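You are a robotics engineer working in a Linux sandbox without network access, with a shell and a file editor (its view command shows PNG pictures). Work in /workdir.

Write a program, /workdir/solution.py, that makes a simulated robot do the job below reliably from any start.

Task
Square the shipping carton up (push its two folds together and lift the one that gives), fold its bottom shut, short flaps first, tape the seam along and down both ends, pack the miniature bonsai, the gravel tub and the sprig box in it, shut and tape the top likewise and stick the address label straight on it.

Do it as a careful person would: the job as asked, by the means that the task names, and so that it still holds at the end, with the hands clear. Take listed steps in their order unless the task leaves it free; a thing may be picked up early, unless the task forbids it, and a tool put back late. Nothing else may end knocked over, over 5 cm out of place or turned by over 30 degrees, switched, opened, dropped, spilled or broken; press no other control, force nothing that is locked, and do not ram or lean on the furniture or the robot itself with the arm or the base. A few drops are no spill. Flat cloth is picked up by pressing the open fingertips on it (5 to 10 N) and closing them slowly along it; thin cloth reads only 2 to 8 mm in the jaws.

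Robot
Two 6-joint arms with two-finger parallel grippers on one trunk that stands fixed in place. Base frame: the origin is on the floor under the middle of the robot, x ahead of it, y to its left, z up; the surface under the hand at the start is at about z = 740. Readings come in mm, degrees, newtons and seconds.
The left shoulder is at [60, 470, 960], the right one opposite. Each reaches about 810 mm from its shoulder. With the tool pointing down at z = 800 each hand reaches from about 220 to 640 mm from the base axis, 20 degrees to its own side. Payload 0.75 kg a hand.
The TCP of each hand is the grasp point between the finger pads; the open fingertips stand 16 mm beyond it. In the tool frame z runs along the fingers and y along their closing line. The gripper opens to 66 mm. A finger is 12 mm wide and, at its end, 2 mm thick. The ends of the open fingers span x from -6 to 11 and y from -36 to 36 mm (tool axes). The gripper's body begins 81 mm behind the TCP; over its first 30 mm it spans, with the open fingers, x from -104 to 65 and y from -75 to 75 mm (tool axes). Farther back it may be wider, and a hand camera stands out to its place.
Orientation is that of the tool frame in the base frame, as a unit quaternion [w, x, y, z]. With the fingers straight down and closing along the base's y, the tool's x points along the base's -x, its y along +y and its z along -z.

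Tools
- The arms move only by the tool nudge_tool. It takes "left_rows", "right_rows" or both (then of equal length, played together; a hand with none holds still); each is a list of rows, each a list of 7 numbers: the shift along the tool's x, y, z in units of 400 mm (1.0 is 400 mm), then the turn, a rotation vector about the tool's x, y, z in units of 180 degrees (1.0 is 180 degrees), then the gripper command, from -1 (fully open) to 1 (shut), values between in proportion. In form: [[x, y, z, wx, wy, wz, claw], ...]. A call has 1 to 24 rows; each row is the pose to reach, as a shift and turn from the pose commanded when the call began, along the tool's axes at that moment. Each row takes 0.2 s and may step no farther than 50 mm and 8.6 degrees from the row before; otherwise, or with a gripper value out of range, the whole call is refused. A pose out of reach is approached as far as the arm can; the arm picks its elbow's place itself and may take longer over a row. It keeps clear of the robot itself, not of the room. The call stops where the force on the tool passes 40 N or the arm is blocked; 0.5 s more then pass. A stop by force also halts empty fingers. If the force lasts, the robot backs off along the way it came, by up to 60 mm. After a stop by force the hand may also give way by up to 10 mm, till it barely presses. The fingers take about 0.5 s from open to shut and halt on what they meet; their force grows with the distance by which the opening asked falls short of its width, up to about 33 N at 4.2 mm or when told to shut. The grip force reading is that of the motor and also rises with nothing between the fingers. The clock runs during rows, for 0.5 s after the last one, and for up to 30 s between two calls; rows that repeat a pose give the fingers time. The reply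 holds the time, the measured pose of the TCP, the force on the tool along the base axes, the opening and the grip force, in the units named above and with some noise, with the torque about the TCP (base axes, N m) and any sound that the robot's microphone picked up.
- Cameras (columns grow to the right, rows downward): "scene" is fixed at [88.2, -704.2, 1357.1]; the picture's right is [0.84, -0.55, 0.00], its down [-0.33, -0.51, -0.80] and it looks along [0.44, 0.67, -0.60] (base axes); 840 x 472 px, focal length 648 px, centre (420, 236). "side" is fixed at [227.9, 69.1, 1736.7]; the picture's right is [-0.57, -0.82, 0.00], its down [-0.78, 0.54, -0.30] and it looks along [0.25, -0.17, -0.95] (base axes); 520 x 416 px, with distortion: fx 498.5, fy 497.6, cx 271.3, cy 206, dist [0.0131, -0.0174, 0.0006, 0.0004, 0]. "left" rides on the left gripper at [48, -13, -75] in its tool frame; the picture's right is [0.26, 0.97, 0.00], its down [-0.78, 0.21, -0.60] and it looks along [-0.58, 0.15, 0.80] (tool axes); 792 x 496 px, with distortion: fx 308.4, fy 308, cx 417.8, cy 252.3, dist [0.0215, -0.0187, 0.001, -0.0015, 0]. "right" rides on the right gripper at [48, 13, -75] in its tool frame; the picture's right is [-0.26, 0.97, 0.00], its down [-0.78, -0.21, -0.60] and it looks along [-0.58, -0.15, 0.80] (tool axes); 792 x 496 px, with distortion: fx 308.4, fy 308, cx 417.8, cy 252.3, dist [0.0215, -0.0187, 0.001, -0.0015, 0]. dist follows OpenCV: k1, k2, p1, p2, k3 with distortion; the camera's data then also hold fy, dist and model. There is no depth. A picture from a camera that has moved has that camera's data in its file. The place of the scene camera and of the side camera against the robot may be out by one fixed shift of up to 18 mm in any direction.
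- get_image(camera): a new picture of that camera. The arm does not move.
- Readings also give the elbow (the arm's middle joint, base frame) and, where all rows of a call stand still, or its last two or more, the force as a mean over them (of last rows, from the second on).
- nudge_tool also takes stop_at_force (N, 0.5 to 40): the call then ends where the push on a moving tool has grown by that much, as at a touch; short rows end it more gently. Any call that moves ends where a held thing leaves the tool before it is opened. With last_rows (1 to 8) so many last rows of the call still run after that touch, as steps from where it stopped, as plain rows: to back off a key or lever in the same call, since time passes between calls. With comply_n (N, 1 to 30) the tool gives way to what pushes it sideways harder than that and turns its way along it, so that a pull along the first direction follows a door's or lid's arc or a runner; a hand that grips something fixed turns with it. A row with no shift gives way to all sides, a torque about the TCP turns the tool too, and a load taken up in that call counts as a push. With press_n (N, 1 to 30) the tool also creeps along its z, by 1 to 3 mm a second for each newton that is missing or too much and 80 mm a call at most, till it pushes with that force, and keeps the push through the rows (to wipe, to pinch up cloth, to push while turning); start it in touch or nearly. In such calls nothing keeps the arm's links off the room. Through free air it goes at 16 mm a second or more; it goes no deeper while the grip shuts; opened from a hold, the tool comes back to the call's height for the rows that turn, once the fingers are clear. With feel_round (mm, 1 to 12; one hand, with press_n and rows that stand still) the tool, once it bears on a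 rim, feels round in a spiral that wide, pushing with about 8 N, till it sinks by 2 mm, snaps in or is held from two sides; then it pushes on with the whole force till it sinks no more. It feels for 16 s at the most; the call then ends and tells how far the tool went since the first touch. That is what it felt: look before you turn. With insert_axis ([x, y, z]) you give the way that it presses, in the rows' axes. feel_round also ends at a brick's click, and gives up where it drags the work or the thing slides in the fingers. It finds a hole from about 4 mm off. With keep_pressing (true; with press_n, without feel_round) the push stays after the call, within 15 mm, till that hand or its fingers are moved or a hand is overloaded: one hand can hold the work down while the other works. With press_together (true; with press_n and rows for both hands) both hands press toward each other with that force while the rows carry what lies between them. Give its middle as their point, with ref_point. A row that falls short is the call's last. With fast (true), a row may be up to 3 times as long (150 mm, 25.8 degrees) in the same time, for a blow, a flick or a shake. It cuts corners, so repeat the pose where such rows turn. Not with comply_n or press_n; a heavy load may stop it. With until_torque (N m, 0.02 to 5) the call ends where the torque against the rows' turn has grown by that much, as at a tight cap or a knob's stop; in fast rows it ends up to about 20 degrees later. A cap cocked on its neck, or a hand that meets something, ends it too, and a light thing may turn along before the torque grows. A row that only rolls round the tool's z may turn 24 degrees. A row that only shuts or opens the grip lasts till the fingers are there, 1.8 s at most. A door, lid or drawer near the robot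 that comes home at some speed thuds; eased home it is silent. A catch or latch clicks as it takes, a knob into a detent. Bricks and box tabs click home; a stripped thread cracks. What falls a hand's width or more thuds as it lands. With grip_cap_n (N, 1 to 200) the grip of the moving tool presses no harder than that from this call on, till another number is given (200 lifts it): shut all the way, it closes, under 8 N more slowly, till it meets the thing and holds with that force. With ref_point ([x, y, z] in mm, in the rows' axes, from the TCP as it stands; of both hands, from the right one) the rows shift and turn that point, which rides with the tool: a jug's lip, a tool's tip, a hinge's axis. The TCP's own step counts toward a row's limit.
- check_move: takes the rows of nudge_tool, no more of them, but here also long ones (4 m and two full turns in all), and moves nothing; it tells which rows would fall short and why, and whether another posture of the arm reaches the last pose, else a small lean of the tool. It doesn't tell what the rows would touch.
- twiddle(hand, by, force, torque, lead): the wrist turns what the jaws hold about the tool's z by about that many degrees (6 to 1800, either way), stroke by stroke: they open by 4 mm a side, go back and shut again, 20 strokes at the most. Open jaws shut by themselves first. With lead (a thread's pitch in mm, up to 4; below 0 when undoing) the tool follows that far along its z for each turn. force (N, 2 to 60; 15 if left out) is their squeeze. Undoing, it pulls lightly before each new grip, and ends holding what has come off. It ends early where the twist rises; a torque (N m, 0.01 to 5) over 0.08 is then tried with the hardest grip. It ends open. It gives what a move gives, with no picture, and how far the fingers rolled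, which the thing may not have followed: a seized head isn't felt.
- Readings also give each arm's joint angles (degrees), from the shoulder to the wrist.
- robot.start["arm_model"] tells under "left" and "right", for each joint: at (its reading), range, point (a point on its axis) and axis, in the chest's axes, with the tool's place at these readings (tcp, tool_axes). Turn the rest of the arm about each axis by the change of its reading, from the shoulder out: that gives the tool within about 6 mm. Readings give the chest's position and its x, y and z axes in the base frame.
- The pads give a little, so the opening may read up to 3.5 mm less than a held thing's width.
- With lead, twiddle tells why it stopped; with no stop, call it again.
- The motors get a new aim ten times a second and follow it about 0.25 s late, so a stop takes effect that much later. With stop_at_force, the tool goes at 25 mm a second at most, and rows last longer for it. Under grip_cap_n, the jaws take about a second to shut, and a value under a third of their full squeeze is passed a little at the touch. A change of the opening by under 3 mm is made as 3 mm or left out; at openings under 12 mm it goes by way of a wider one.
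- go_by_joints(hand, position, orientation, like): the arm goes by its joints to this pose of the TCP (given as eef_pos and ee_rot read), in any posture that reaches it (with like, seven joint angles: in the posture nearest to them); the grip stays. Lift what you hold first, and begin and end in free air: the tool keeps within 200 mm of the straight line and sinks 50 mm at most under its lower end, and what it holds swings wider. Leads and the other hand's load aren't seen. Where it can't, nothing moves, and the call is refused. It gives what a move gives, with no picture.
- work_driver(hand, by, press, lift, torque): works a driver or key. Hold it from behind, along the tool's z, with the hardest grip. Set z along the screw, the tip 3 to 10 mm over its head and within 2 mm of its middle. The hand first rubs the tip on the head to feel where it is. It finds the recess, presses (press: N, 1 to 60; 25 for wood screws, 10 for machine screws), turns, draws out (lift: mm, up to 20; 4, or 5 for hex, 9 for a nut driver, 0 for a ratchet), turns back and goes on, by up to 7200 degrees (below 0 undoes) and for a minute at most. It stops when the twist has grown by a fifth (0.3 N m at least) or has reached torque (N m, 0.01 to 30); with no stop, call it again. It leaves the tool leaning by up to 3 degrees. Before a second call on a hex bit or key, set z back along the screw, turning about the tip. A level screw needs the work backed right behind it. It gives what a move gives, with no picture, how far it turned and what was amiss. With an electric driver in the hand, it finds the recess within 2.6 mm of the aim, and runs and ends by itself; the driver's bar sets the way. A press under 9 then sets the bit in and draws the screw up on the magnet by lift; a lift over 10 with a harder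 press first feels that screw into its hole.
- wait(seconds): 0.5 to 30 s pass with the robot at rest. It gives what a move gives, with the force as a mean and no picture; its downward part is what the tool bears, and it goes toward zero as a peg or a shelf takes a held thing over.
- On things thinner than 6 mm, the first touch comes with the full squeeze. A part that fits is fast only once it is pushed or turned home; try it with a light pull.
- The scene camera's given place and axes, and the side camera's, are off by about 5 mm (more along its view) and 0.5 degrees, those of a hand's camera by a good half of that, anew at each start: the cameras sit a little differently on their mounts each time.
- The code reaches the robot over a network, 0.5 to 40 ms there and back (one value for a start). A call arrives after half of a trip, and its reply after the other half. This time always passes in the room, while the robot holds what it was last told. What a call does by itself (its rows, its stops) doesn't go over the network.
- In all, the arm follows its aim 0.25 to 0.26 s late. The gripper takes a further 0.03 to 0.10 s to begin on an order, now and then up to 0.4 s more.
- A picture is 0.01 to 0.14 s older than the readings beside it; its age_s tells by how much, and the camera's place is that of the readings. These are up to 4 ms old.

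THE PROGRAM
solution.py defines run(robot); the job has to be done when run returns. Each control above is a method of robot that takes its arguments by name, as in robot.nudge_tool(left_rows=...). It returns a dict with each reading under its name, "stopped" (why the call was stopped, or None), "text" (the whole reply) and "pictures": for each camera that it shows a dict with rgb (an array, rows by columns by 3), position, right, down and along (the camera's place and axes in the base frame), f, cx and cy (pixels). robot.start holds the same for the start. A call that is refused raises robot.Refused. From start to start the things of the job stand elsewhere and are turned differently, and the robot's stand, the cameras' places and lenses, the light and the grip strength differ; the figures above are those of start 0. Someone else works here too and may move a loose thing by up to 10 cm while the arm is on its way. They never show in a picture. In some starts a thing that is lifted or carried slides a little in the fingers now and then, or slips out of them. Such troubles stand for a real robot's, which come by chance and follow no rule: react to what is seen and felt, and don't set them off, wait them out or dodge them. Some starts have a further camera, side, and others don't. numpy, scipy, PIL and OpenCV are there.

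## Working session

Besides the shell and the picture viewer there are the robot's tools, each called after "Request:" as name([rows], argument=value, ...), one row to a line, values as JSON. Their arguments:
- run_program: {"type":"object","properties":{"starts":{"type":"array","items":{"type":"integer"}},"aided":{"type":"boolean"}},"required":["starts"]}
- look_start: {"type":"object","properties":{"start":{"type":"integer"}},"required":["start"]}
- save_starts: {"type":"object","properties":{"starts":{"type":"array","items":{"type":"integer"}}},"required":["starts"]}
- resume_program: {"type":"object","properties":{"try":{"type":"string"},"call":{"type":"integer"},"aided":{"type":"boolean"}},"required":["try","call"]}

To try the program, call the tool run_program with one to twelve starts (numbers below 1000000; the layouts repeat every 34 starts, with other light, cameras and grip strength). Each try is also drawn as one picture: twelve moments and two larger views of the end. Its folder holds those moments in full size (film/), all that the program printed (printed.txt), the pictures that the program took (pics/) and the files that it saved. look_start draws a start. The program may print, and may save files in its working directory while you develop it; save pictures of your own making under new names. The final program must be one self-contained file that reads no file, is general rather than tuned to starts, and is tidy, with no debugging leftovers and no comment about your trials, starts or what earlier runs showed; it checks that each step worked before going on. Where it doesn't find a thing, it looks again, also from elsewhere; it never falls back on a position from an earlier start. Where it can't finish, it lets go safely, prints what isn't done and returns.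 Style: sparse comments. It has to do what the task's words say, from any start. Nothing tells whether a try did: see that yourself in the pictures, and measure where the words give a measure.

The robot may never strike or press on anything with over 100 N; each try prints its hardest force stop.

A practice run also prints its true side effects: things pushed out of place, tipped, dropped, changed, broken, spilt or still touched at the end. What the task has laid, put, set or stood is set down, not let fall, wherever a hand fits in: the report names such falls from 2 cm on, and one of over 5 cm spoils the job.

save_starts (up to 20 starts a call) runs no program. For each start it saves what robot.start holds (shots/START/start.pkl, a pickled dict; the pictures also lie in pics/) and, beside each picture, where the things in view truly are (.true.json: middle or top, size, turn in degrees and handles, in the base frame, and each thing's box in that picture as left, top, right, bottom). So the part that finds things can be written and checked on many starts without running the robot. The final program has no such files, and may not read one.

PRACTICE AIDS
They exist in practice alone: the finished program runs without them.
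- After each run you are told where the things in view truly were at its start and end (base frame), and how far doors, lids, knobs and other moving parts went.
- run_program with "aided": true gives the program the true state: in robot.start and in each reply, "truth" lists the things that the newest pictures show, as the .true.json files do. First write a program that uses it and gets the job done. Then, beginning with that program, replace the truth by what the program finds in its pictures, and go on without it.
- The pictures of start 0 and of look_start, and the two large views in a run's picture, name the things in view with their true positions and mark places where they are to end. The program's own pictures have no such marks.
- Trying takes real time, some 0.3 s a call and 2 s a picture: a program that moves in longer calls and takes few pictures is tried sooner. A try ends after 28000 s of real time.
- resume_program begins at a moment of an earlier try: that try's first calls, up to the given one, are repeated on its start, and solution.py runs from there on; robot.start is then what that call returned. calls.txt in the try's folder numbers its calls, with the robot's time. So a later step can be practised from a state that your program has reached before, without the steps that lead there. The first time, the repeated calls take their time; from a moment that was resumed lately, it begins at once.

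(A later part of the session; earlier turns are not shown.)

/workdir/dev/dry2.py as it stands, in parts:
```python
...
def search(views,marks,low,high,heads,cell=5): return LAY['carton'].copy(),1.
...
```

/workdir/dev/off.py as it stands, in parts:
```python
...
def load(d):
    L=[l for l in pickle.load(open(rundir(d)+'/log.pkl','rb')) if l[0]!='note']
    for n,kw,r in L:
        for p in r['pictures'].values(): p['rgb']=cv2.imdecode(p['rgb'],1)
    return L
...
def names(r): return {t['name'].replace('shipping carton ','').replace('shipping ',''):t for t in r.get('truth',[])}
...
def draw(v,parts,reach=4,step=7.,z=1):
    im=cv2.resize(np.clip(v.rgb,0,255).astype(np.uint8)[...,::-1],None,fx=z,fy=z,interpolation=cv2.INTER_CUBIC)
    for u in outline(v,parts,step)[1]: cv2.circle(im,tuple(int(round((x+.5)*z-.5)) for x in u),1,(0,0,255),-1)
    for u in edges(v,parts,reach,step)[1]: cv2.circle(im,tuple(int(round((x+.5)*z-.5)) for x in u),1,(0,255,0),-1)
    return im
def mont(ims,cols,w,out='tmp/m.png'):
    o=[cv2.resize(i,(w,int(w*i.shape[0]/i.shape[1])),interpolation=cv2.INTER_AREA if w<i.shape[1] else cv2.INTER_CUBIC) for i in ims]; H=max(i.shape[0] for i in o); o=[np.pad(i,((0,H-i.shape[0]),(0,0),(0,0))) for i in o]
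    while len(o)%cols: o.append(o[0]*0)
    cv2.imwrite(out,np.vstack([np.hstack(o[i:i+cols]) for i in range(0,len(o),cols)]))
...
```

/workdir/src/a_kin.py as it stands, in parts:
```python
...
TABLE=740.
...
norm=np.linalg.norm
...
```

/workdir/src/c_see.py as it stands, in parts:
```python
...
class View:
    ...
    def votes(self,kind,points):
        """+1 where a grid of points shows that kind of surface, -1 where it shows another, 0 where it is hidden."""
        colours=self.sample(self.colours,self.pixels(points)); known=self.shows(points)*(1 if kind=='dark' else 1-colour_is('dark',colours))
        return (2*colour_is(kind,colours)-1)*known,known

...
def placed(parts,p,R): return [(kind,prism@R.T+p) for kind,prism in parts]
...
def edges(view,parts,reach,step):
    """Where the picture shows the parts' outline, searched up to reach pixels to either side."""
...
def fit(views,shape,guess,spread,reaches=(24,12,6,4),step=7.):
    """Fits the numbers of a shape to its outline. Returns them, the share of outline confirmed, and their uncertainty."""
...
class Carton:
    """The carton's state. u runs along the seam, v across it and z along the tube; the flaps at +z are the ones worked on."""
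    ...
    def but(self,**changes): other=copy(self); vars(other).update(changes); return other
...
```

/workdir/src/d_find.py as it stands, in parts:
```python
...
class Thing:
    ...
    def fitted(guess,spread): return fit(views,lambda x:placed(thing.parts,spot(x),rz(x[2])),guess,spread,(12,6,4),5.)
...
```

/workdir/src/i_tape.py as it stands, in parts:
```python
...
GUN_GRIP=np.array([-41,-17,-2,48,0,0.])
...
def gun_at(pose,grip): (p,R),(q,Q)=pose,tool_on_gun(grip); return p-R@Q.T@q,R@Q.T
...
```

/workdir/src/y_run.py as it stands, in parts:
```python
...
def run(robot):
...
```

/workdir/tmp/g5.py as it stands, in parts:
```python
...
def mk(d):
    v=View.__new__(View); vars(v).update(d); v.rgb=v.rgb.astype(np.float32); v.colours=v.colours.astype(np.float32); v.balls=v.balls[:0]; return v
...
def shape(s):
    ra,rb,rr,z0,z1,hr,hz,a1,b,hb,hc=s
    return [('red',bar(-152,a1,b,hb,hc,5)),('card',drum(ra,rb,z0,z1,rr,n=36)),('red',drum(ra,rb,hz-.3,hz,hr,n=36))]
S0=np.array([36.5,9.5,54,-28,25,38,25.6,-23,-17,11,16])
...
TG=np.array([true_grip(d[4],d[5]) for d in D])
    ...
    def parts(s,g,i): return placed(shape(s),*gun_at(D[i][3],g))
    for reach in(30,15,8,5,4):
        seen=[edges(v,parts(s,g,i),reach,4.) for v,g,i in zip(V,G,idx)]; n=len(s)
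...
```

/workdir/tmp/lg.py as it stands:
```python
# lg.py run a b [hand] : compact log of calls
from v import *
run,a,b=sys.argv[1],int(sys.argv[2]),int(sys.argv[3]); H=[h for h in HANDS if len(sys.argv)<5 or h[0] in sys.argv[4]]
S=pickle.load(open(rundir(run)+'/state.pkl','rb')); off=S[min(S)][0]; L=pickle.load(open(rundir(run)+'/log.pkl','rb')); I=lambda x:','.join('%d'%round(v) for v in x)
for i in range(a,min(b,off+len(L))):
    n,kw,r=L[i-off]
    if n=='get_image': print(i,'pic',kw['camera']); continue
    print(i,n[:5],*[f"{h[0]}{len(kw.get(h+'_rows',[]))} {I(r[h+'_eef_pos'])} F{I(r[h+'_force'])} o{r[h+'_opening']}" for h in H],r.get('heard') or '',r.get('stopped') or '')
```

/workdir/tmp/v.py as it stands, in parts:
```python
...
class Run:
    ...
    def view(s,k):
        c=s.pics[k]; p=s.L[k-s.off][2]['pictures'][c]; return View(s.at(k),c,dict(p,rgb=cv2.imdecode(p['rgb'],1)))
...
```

View /workdir/tmp/m.png

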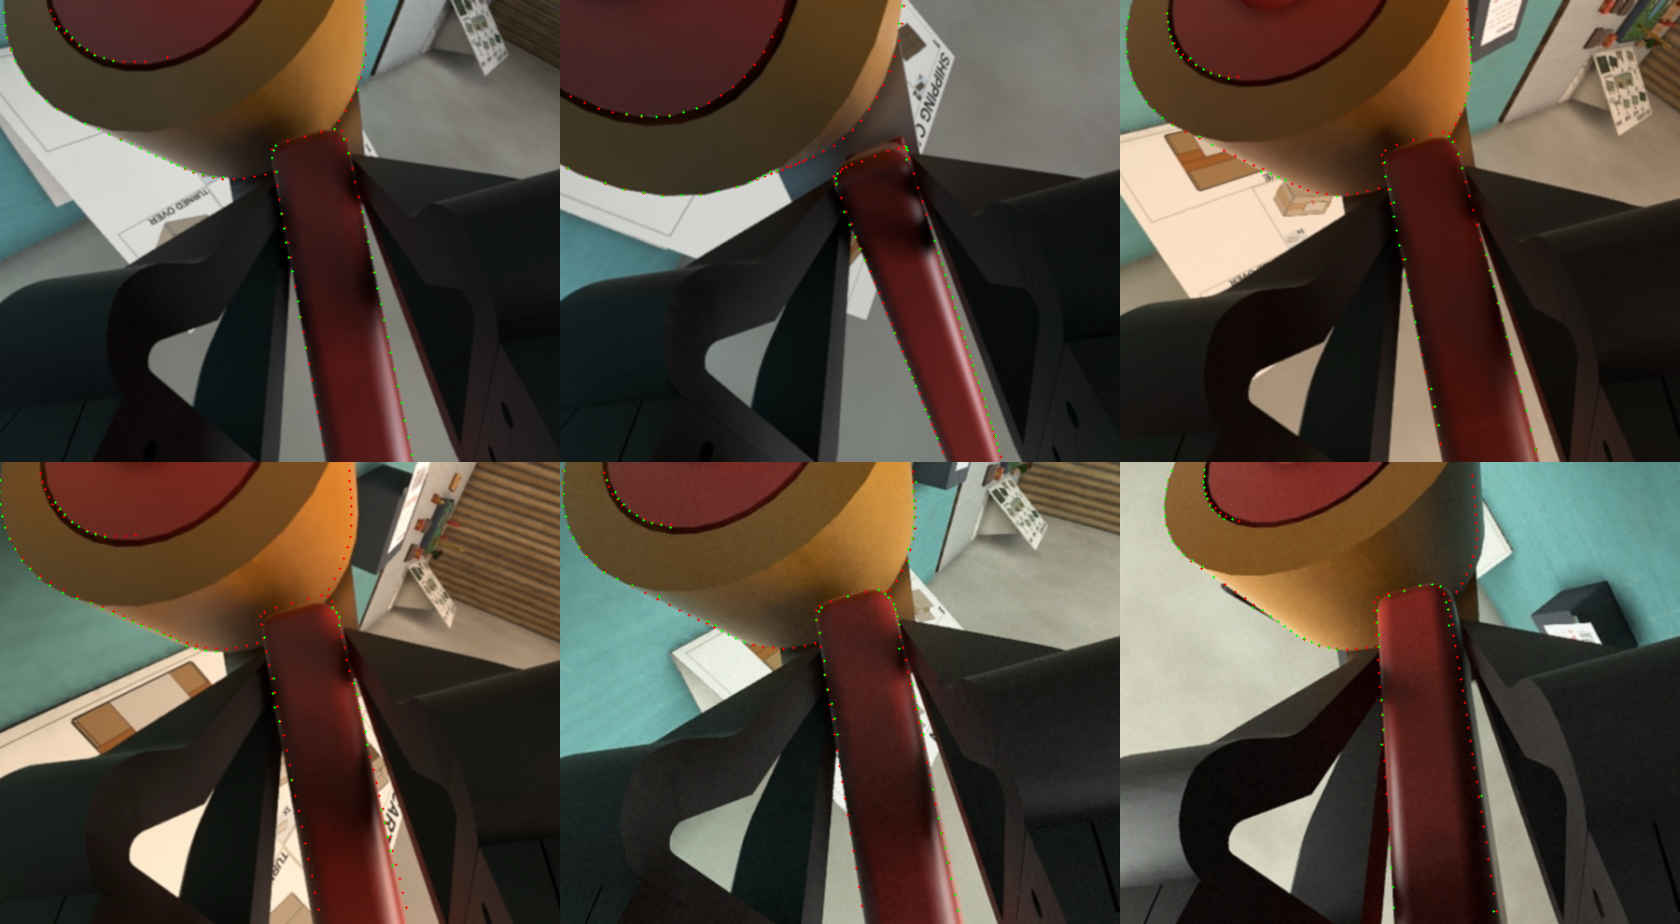

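```bash
cd /workdir && sed -i 's/drum(ra,rb,hz-.3,hz,hr,n=36)/drum(ra,rb,z1,hz,hr,n=36)/; s/S0=np.array(.*/S0=np.array([36.9,9.9,53.9,-27.2,21.9,37,25,-23.4,-16.9,10.7,13])/; s/for reach in(30,15,8,5,4):/for reach in(30,15,8,5,4,4):/' tmp/g5.py && python3 tmp/g5.py | tail -7 && cat > tmp/g6.py <<'EOF'
from g5 import *
s=np.load('tmp/gunshape.npy'); P=shape(s); V=[mk(d[2]) for d in D]
def ev(label,f):
    E=[];last=None;sh=[]
    for i,(d,v) in enumerate(zip(D,V)):
        if last!=(d[0],d[1]>800): g=GUN_GRIP; last=(d[0],d[1]>800)
        g,share=f(v,d[3],g); E.append(g-TG[i]); sh.append(share)
    E=np.array(E); print(label,'mean',E.mean(0),'std',E.std(0),'max pitch %.1f yaw %.1f'%(abs(E[:,3]).max(),abs(E[:,5]).max()),'share %.2f min %.2f'%(np.mean(sh),min(sh)))
def f1(spread,reaches,step=4.,keep=(1,1,1,1,0,1)):
    def f(v,pose,g): return fit([v],lambda grip:placed(P,*gun_at(pose,grip)),np.where(keep,g,GUN_GRIP),spread,reaches,step)[:2]
    return f
if __name__=='__main__':
    ev('a',f1((6,2,4,8,4,4),(40,20,10,5,4),keep=(1,)*6))
    ev('b',f1((4,2,3,8,.5,4),(40,20,10,5,4)))
    ev('c',f1((3,2,2,8,.3,4),(60,40,20,10,5,4)))
    ev('d',f1((3,2,2,8,.3,4),(60,40,20,10,5,4),keep=(1,0,1,1,0,0)))
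EOF
python3 tmp/g6.py
```

```text
4 [ 37.2  10.1  54.1 -28.   21.1  36.1  22.7 -23.5 -16.8  10.8  11.3] inl 0.55
4 [ 37.2  10.1  54.1 -28.   21.   36.   22.7 -23.6 -16.8  10.7  11.5] inl 0.55
[[ 1.5 -0.6 -2. ]
 [-1.6  0.4 -0.7]
 [ 0.1 -3.6 -0.8]
 [-0.3  3.3  3.1]]
[1.9 3.3 2.  0.1 0.7 0.4] [-42.  -16.9  -1.5  45.4   0.2   0.3] [2.4 1.8 1.5 8.7 0.7 4. ]
a mean [ 0.1 -0.9  0.4  0.1  0.1  0.1] std [3.8 3.4 2.6 1.5 1.1 0.8] max pitch 8.0 yaw 3.0 share 0.66 min 0.37
b mean [-0.1 -0.9  0.6  0.1 -0.   0. ] std [3.7 3.4 2.3 1.4 0.2 0.7] max pitch 7.0 yaw 2.5 share 0.67 min 0.46
c mean [ 0.1 -0.9  0.2 -0.1  0.   0.1] std [3.5 3.4 2.2 1.4 0.1 0.6] max pitch 6.5 yaw 2.5 share 0.65 min 0.41
d mean [ 0.  -0.9  0.3  0.  -0.   0.1] std [3.6 3.5 2.2 1.6 0.1 0.9] max pitch 8.9 yaw 4.2 share 0.66 min 0.46
```

```bash
cd /workdir && cat > tmp/g7.py <<'EOF'
from g6 import *
f=f1((3,2,2,8,.3,4),(60,40,20,10,5,4)); last=None
for i,(d,v) in enumerate(zip(D,V)):
    if last!=(d[0],d[1]>800): g=GUN_GRIP; last=(d[0],d[1]>800); print('\n',d[0],end=': ')
    g,share=f(v,d[3],g); print('%d:%.1f/%.1f(%d)'%(d[1],*(g-TG[i])[[3,5]],share*100),end=' ')
print(); print(s)
EOF
python3 tmp/g7.py
```

```text
 090_start1: 380:-0.1/0.0(75) 384:-0.5/0.3(60) 390:0.7/2.5(53) 398:-2.8/-0.1(69) 429:-0.7/0.1(77) 435:-0.4/0.3(59) 441:6.5/1.8(41) 449:5.9/2.1(44) 
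 090_start3: 404:-0.0/0.4(69) 410:0.5/0.5(72) 416:0.8/0.3(62) 424:0.9/0.2(62) 
 090_start5: 407:-1.0/-0.1(59) 410:-0.3/0.2(72) 416:0.6/-0.5(69) 424:-0.3/0.0(54) 436:-0.2/-0.1(64) 439:-0.7/-0.2(71) 443:-0.1/-0.6(72) 470:-0.2/-0.3(71) 484:-0.3/0.4(75) 490:-1.4/-0.5(75) 508:-0.8/0.2(62) 511:-0.5/-0.3(56) 516:-0.8/-0.1(61) 522:-0.6/0.5(60) 530:0.2/0.2(76) 
 090_start5: 907:-0.1/-0.4(63) 910:-0.9/0.5(70) 916:-1.0/-0.3(67) 924:-0.7/-0.0(52) 936:-0.2/-0.4(68) 939:-0.5/-0.0(70) 943:0.2/0.2(68) 972:-0.1/0.5(64) 986:-1.1/-0.4(71) 992:-0.7/-0.2(75) 1010:-0.6/0.2(55) 1013:0.7/-1.1(61) 1015:0.2/0.2(60) 1020:-0.4/-0.5(61) 1026:-1.3/-0.3(54) 1034:-0.4/-0.3(76) 
 090_start7: 345:0.3/-0.0(78) 349:0.9/-0.1(62) 355:1.0/0.1(55) 363:-0.8/-1.1(48) 375:0.9/-0.2(66) 378:0.6/0.3(65) 380:0.5/0.3(68) 384:0.7/0.1(77) 413:0.2/1.1(82) 427:-0.2/0.4(73) 433:-1.0/0.2(82) 451:-0.8/0.2(56) 454:-0.5/-0.1(65) 456:-0.5/0.1(62) 458:-0.8/-0.6(65) 463:-0.6/0.5(58) 469:-1.7/0.3(53) 477:-1.2/-0.3(69) 
[ 37.2  10.1  54.1 -28.   21.   36.   22.7 -23.6 -16.8  10.7  11.5]
```

```bash
cd /workdir && for s in 1 3; do sed -n '/== 1 /,/== 4/p' runs/090_start$s/out.txt | grep -vE "track|^[0-9]+ [0-9]+ l:|station" | cut -c1-150; done; python3 tmp/lg.py 090_start2 87 96 r; cat > tmp/hist.py <<'EOF'
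from v import *
# hist.py run name : true places of a thing when they change
R=Run(sys.argv[1]); last=None
for i,(n,kw,r) in enumerate(R.L):
    t=next((t for n,t in names(r).items() if sys.argv[2] in n),None)
    if t and (last is None or norm(np.array(t['centre'])-last)>float((sys.argv+[2.5])[3])): last=np.array(t['centre']); print(i+R.off,'%d,%d,%d'%tuple(last),'y%d t%s'%(t['yaw'],t.get('tilt')),end=' | ')
print()
EOF
python3 tmp/hist.py 090_start3 tub; python3 tmp/hist.py 090_start1 'address'
```

```text
== 1 make room #57
60 take sprig box 257,225,-91 |T 256,223,757 y-92 t0 0,0,24,0
64 opening 49
70 parked sprig box 260,310,-78 20
74 take gravel tub 375,205,0 |T 374,203,771 y100 t0 280,0,45,0
78 opening 50
84 parked gravel tub 370,310,12.9 20
88 take bonsai 361,126,0 |T 360,124,783 y-84 t0 320,0,28,0
93 opening 51
99 parked bonsai 480,330,30 20
== 2 push the carton into reach #99
104 shove right 0,46,-0.1 110,0 <421,-135,-95.0 s1.5L 0,0,0,0>
119 shove right 90,58,-0.4 80,0 <481,-138,-95.0 s1.6L 0,0,0,0>
== 3 open the carton #126
138 floor left=-0.3 right=-2.1 l:0.8,-2,6.8 r:-0.1,-1.1,5
144 in l:0.1,-1.3,3.8
145 pin l:1.6,-1.4,6
147 under r:4.8,-7.1,3.4
149 lifted l:4.6,-1.6,7.9 r:2.1,-6.9,-3 |T 477,-133 y-92 t1 kb-2 fb-2 lw19 rb4
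== 4 stand it up #197
== 1 make room #73
77 take bonsai 383,244,0 |T 388,240,783 y-116 t0 320,0,28,0
80 opening 51
86 parked bonsai 380,310,8.5 20
90 take sprig box 346,30,-28 |T 349,26,757 y-28 t0 0,0,24,0
95 opening 49
101 parked sprig box 490,310,9 20
105 take gravel tub 499,11.1,0 |T 504,5,771 y164 t0 320,-20,45,0
110 opening 49
116 parked gravel tub 500,420,40 105
== 2 push the carton into reach #116
120 shove right 90,61,-27 95,0 <496,-155,-90.0 s1.9L 0,0,0,0>
132 shove right 180,45,-1.5 80,0 <496,-109,-90.0 s1.9L 0,0,0,0>
== 3 open the carton #139
149 floor left=-1.6 right=-2.8 l:0,-1.6,5.4 r:-0.8,-0.6,4.3
152 in l:-0.1,-0.3,2.1
153 pin l:1.3,-0.7,5.6
155 under r:0.1,-0.5,3
157 lifted l:4.4,-1.6,8.2 r:0.6,-6.5,-0.2 |T 510,-113 y-94 t1 kb-2 fb-1 lw19 rb3
== 4 stand it up #201
87 nudge r1 529,19,805 F-3,-6,3 o65.9  
88 nudge r5 562,48,764 F-6,-7,2 o65.9  
89 nudge r1 563,51,766 F-6,-9,2 o65.9  
90 nudge r1 563,51,766 F7,7,-2 o65.9  
91 nudge r1 560,49,764 F8,8,-4 o65.9  
92 nudge r1 561,50,765 F-4,-5,1 o65.9  
93 nudge r6 562,50,765 F-2,-3,0 o51.8  
94 nudge r1 562,52,787 F6,7,-4 o51.8  
95 nudge r7 502,64,791 F0,-1,2 o47.9  stopped in row 6 (right hand): the held thing left the tool; the commanded pose is now the measured one
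0 504,5,771 y164 t0 | 111 503,4,872 y164 t0 | 112 509,416,870 y-154 t0 | 113 511,414,771 y-154 t0 | 114 514,414,771 y-154 t0 | 115 514,420,769 y-154 t13 | 116 508,435,760 y-166 t62 | 
0 505,170,815 y-90 t0 | 235 509,156,816 y-90 t0 | 
```

```bash
cd /workdir && cat > tmp/t1.py <<'EOF'
from v import *
ims=[]
for s in(1,2,3,4,5,7):
    R=Run(f'090_start{s}'); end=R.S[1][0]; rig=R.rig; ks=[k for k in R.pics if k<=end and R.pics[k]!='right']
    X,Y=np.meshgrid(np.arange(200,700,5.),np.arange(-100,640,5.)); P=np.dstack([X,Y,X*0+TABLE]); vs=kn=0
    for k in ks:
        v=R.view(k); a,b=v.votes('table',P); vs=vs+a; kn=kn+b
    im=np.zeros(X.shape+(3,),np.uint8); im[...,1]=255*(vs>0); im[...,2]=200*(vs<0); im[...,0]=np.clip(kn*25,0,255)
    for y in(0,300,400,500): im[int((y+100)/5),::3]=255
    ims.append(cv2.resize(im.transpose(1,0,2)[::-1,::-1].copy(),None,fx=3,fy=3,interpolation=0))
mont(ims,3,444)
R=Run('090_start1'); print([(i,names(r)['address label']['centre']) for i,(n,kw,r) in enumerate(R.L) if 'address label' in names(r) and 150<i<240][::4]); print([l for l in R.out if l.startswith('==')])
EOF
python3 tmp/t1.py
```

```text
[(151, [505.0, 170.0, 815.0]), (155, [505.0, 170.0, 815.0]), (159, [505.0, 170.0, 815.0]), (163, [505.0, 170.0, 815.0]), (167, [505.0, 170.0, 815.0]), (171, [505.0, 170.0, 815.0]), (175, [505.0, 170.0, 815.0]), (179, [505.0, 170.0, 815.0]), (183, [505.0, 170.0, 815.0]), (187, [505.0, 170.0, 815.0]), (191, [505.0, 170.0, 815.0]), (195, [505.0, 170.0, 815.0]), (199, [505.0, 170.0, 815.0]), (203, [505.0, 170.0, 815.0]), (207, [505.0, 170.0, 815.0]), (211, [505.0, 170.0, 815.0]), (215, [505.0, 170.0, 815.0]), (219, [505.0, 170.0, 815.0]), (223, [505.0, 170.0, 815.0]), (227, [505.0, 170.0, 815.0]), (231, [505.0, 170.0, 815.0]), (235, [509.0, 156.0, 816.0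]), (239, [509.0, 156.0, 816.0])]
['== 0 find the things #0', '== 1 make room #57', '== 2 push the carton into reach #99', '== 3 open the carton #126', '== 4 stand it up #197', '== 5 square it #218', '== 6 short #242', '== 7 long #284', '== 8 tape #338']
```

View /workdir/tmp/m.png

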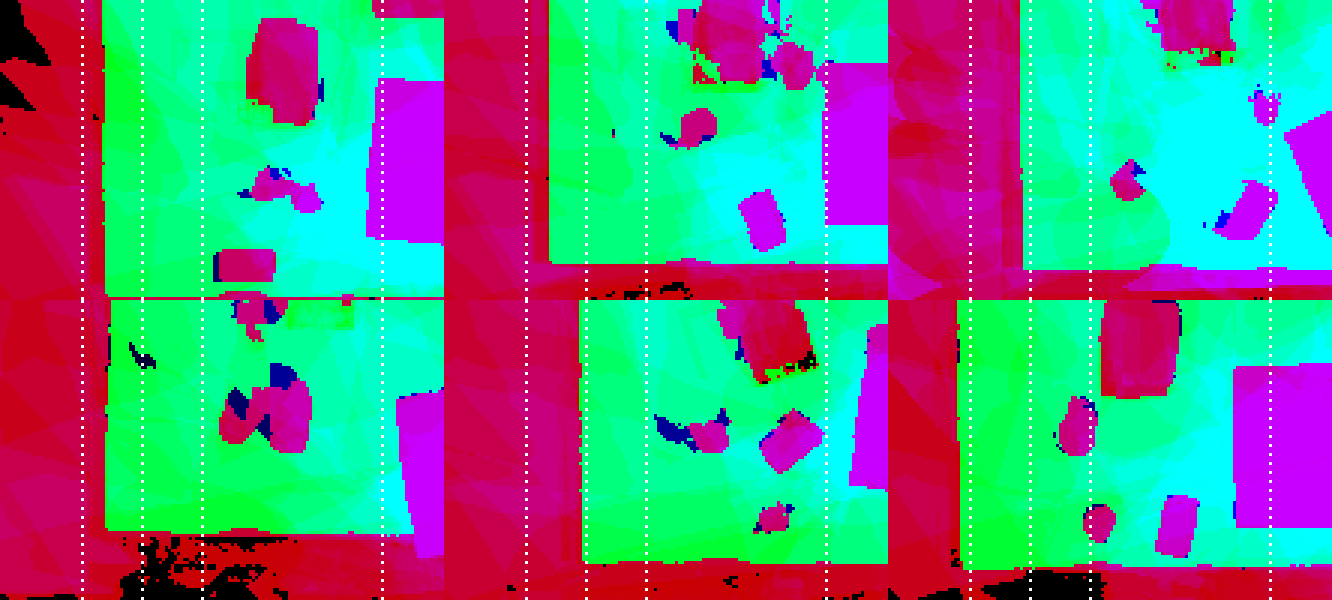

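```bash
cd /workdir && cat > tmp/t2.py <<'EOF'
from v import *
import re
for run,ks in(('090_start3',(390,432,437,455)),('090_start1',(367,406,411,427)),('090_start7',(331,)),('090_start5',(394,542,892,1046))):
    R=Run(run)
    for k in ks:
        line=next(l for l in R.out if l.startswith(f'{k} track')); x,y,h,s=map(float,re.search(r'<(.*?),(.*?),(.*?) s([\d.]+)',line).groups())
        V=[R.view(j) for j in(k-2,k-1,k)]; C=Carton(x,y,h,s,closed_below='B' in line.split('>')[0]).but(left=90,right=90); o=[]; t=time.time()
        for f,b in((90,90),(30,90),(90,30),(50,50)):
            st,share,d=C.but(front=f,back=b).fitted(V,shear=3,front=10,back=10); o.append('%d,%d:%d'%(st.front,st.back,share*100))
        print(run[-1],k,*o,'|',*re.findall(r'[kf][bt]\d\d',line),'%.1fs'%(time.time()-t))
EOF
python3 tmp/t2.py
```

```text
3 390 89,91:70 37,91:83 86,30:69 40,62:76 | kb90 fb26 0.6s
3 432 93,71:71 30,71:75 95,52:71 30,53:74 | kb53 fb31 0.5s
3 437 90,92:66 32,92:71 90,30:46 50,53:63 | kb53 fb31 0.5s
3 455 91,91:70 30,91:93 91,31:58 50,55:62 | kb90 fb90 0.5s
1 367 93,91:95 30,91:90 92,30:83 67,55:79 | kb90 fb90 0.5s
1 406 90,93:84 52,92:90 90,53:87 52,53:91 | kb53 fb53 0.6s
1 411 90,95:95 30,95:75 90,21:64 52,53:98 | kb53 fb53 0.6s
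1 427 90,90:95 30,90:90 88,30:73 50,50:74 | kb90 fb90 0.6s
7 331 90,92:90 8,91:80 91,65:77 49,91:80 | kb90 fb90 0.6s
5 394 91,90:88 30,91:90 92,51:73 50,50:67 | kb90 fb90 0.6s
5 542 86,87:91 85,87:91 87,30:72 79,86:88 | kb90 fb90 0.6s
5 892 94,90:94 60,90:94 91,49:76 72,60:83 | kt90 ft90 0.6s
5 1046 87,86:97 30,87:92 92,30:94 50,86:87 | kt90 ft90 0.6s
```

```bash
cd /workdir && for s in 1 4 5 7; do echo "# $s"; grep -E " hold |== 8|== 15" runs/090_start$s/out.txt | awk '{printf "%s/%s/%s ", $3,$4,$5} END {print ""}' | sed 's/l://g' | cut -c1-900; done; sed -n '/== 4/,/== 8/p' runs/090_start4/out.txt | cut -c1-140 | grep -v station
```

```text
# 1
tape/#338/ 55/1/-0.1,-0.4,4.3 55/2.7/-0.1,-0.6,7.8 53/4.1/-0.3,-0.4,6.1 46/4.1/-0.2,-0.2,0.1 41/4.8/-1.3,-0.3,3.2 28/4.6/-0.9,0.2,-1 14.4/4.1/-1.2,-0.3,-2 4.9/4.8/-1.6,0.2,3.1 52/0.1/0,1,0.6 46/0.7/0.4,0.8,2.7 42/1.4/-1.1,-0.5,3.1 33/2.1/-1.3,-0.8,2.9 22/2.4/0.8,0.1,1.5 11.6/2.9/-1.2,-0.5,2.4 3.4/3.9/-1.1,-0.8,4.5 
# 4
tape/#371/ 52/0.3/0.4,-1.1,1.3 51/1.7/-0.4,-2.7,6.4 48/2.7/-0.8,-2.9,4.3 44/3.4/-2.2,-4.1,3.4 39/4/-2,-3.3,2.3 36/6.2/-1.4,-3.1,9.9 28/7.2/0.5,-1.8,4.9 6.2/4.7/1.4,2.2,-11.2 5.9/7.5/-1.4,-1.9,12.5 5.9/10.4/-1.6,-2.3,13.2 5.9/13.3/-2,-3.1,13.2 6/16.3/-2.1,-3,13.1 6.1/19.2/-2.2,-3.2,13.2 
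# 5
tape/#365/ 55/1/1,-0.9,4.7 55/2.8/0.9,-1,7.9 54/4.2/0.1,-0.6,6.4 47/4.4/-0.1,-0.5,0.7 42/4.8/1.1,0.3,2 31/5/0.8,-0.8,1 16.8/4.5/2.5,-0.4,-2.2 5.6/4.6/1.3,0,0.4 2.9/6.8/2.1,-0.5,10 tape/#861/ 53/0.4/1.2,0.3,1.9 53/2/1.3,-0.2,7.4 53/3.6/1.1,-0.7,7.1 48/4.2/1.6,0.4,2.9 42/4.4/1.6,0.8,0.7 29/4.1/0.8,1.1,-1.3 18.8/4.4/0.5,-0.2,1.4 5.5/4/1.1,0.2,-1.8 2.9/6.3/2.7,-2.4,10.4 
# 7
tape/#299/ 57/1.5/1.1,0.1,6.9 57/3.1/0.6,0.1,7.1 54/4.2/0,0.2,4.8 49/4.7/-1,-1,2.5 44/5.2/-1.1,-0.7,2.2 41/6.1/-0.2,-0.2,4 24/4.8/0.4,1.9,-5.7 11.9/4.7/-1.3,-0.1,-0.7 3/5.4/-1.9,-0.6,3.1 
== 4 stand it up #210
219 track 3 <491,-75,-86.4 s50.3L 0,0,0,0> 82 0.9 |T 483,-66 y-86 t0 kb-1 lw49 rb1
226 pinch 3.1
233 track 3 <387,12,-84.2 s52.6 1.2,3.9,1.8,4.1> 75 1.3 |T 383,16.5 y-84 t90 kb-1 ft1 lw54 rb1
235 track 4 <390,15,-84.8 s53.4 1.1,2.4,0,-0.8> 89 0.5 |T 383,16.5 y-84 t90 kb-1 ft1 lw54 rb1
== 5 square it #235
241 track 3 <390,14,-84.9 s54.1 4.6,4.5,-1.6,-1> 78 0.8 |T 383,16.5 y-84 t90 kb-1 lw54 rb1
246 pinch 2.5,2.5
248 sheared l:0,-3.4,0.1 r:-6.8,4.3,-0.1 |T 376,19.5 y-83 t90 lw134 rb-2
256 track 3 <386,15,-85.2 s89.9 2.3,-1.9,-0.4,0> 82 1 |T 380,18 y-84 t90 lw90 rb-2
== 6 short #256
261 track 3 <385,14,-84.1 s89.6 2.6,-0.4,2.7,-0.6> 90 1.2 |T 380,18 y-84 t90 lw90 rb-2
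273 edge l:0.7,-0.5,6.4 r:2.4,-1.2,7.9 |T 382,18.5 y-84 t90 lb61 lw90 rb57
277 track 3 <385,14,-84.1 s89.4 30,27,1,-1> 93 1.2 |T 380,18.5 y-84 t90 ft1 lb28 lw90 rb26
283 track 3 <386,15,-84.6 s89.8 26,25,1,1.4> 88 0.7 |T 380,18.5 y-84 t90 ft1 lb28 lw90 rb26
292 over l:-2,-3.8,1.7 r:-2.1,2.8,3 |T 380,19 y-84 t90 fb-4 ft2 lb140 lw90 rb141
298 track 3 <387,17,-84.4 s89.1 90,95,-6.3,2.2> 84 0.6 |T 382,19.5 y-84 t90 fb-2 ft2 lb85 lw89 rb94
== 7 long #298
307 track 3 <388,16,-84.6 s89.0 90,94,-5.8,-0.3> 84 0.6 |T 382,19.5 y-84 t90 fb-2 ft2 lb85 lw89 rb92
314 pinch 2.5
318 creased l:3,1.2,2.4 r:-1,-2.1,-1 |T 382,20 y-85 t90 kb68 fb-1 lb90 lw89 rb91
325 track 3 <386,16,-86.0 s90.1 90,91,-1.6,40> 69 0.6 |T 380,19.5 y-85 t90 kb39 fb-1 ft1 lb86 lw90 rb89
330 track 3 <386,15,-86.4 s90.8 90,86,-3,38> 50 1.2 |T 380,19.5 y-85 t90 kb39 fb-1 ft1 lb86 lw90 rb86
338 track 4 <386,16,-85.1 s89.2 90,95,-1.4,39> 70 0.8 |T 380,19.5 y-85 t90 kb39 fb-1 ft1 lb86 lw90 rb86
349 track 3 <387,15,-85.2 s90.0 90,95,-0.9,39> 63 1.1 |T 380,19.5 y-85 t90 kb39 fb-1 ft1 lb86 lw90 rb86
355 pinch 2.5
364 creased l:-2.8,-1.9,3.3 r:-2.5,-1.2,-0.1 |T 428,-130 y-44 t90 kb38 kt1 fb68 lb91 lw89 rb88
371 track 3 <435,-132,-43.8 s88.0 90,95,39,39> 96 0.5 |T 430,-128 y-43 t90 kb38 kt2 fb39 lb87 lw89 rb87
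== 8 tape #371
```

```bash
cd /workdir && cat > tmp/ov.py <<'EOF'
from v import *
import re
def carton_at(R,k):
    line=next(l for l in R.out if l.startswith(f'{k} track')); m=re.search(r'track (\d+) <(.*?),(.*?),(.*?) s([\d.]+)(\w*) (.*?)>',line); n=int(m[1])
    C=Carton(*map(float,m.groups()[1:5]),'L' in m[6],'B' in m[6]); C.left,C.right,C.front,C.back=map(float,m[7].split(','))
    return C,[j for j in R.pics if j<=k][-n:]
if __name__=='__main__':
    R=Run(sys.argv[1]); ims=[]
    for k in sys.argv[2:]:
        C,ks=carton_at(R,int(k))
        for j in ks:
            v=R.view(j); e=edges(v,C.parts(),4,7.); print(j,v.name,len(e[1]),e[3],end=' | '); ims.append(draw(v,C.parts()))
    mont(ims,3,560)
EOF
python3 tmp/ov.py 090_start4 330 349
```

```text
328 scene 48 78 | 329 left 17 76 | 330 right 23 25 | 347 scene 47 79 | 348 left 83 125 | 349 right 24 26 | 
```

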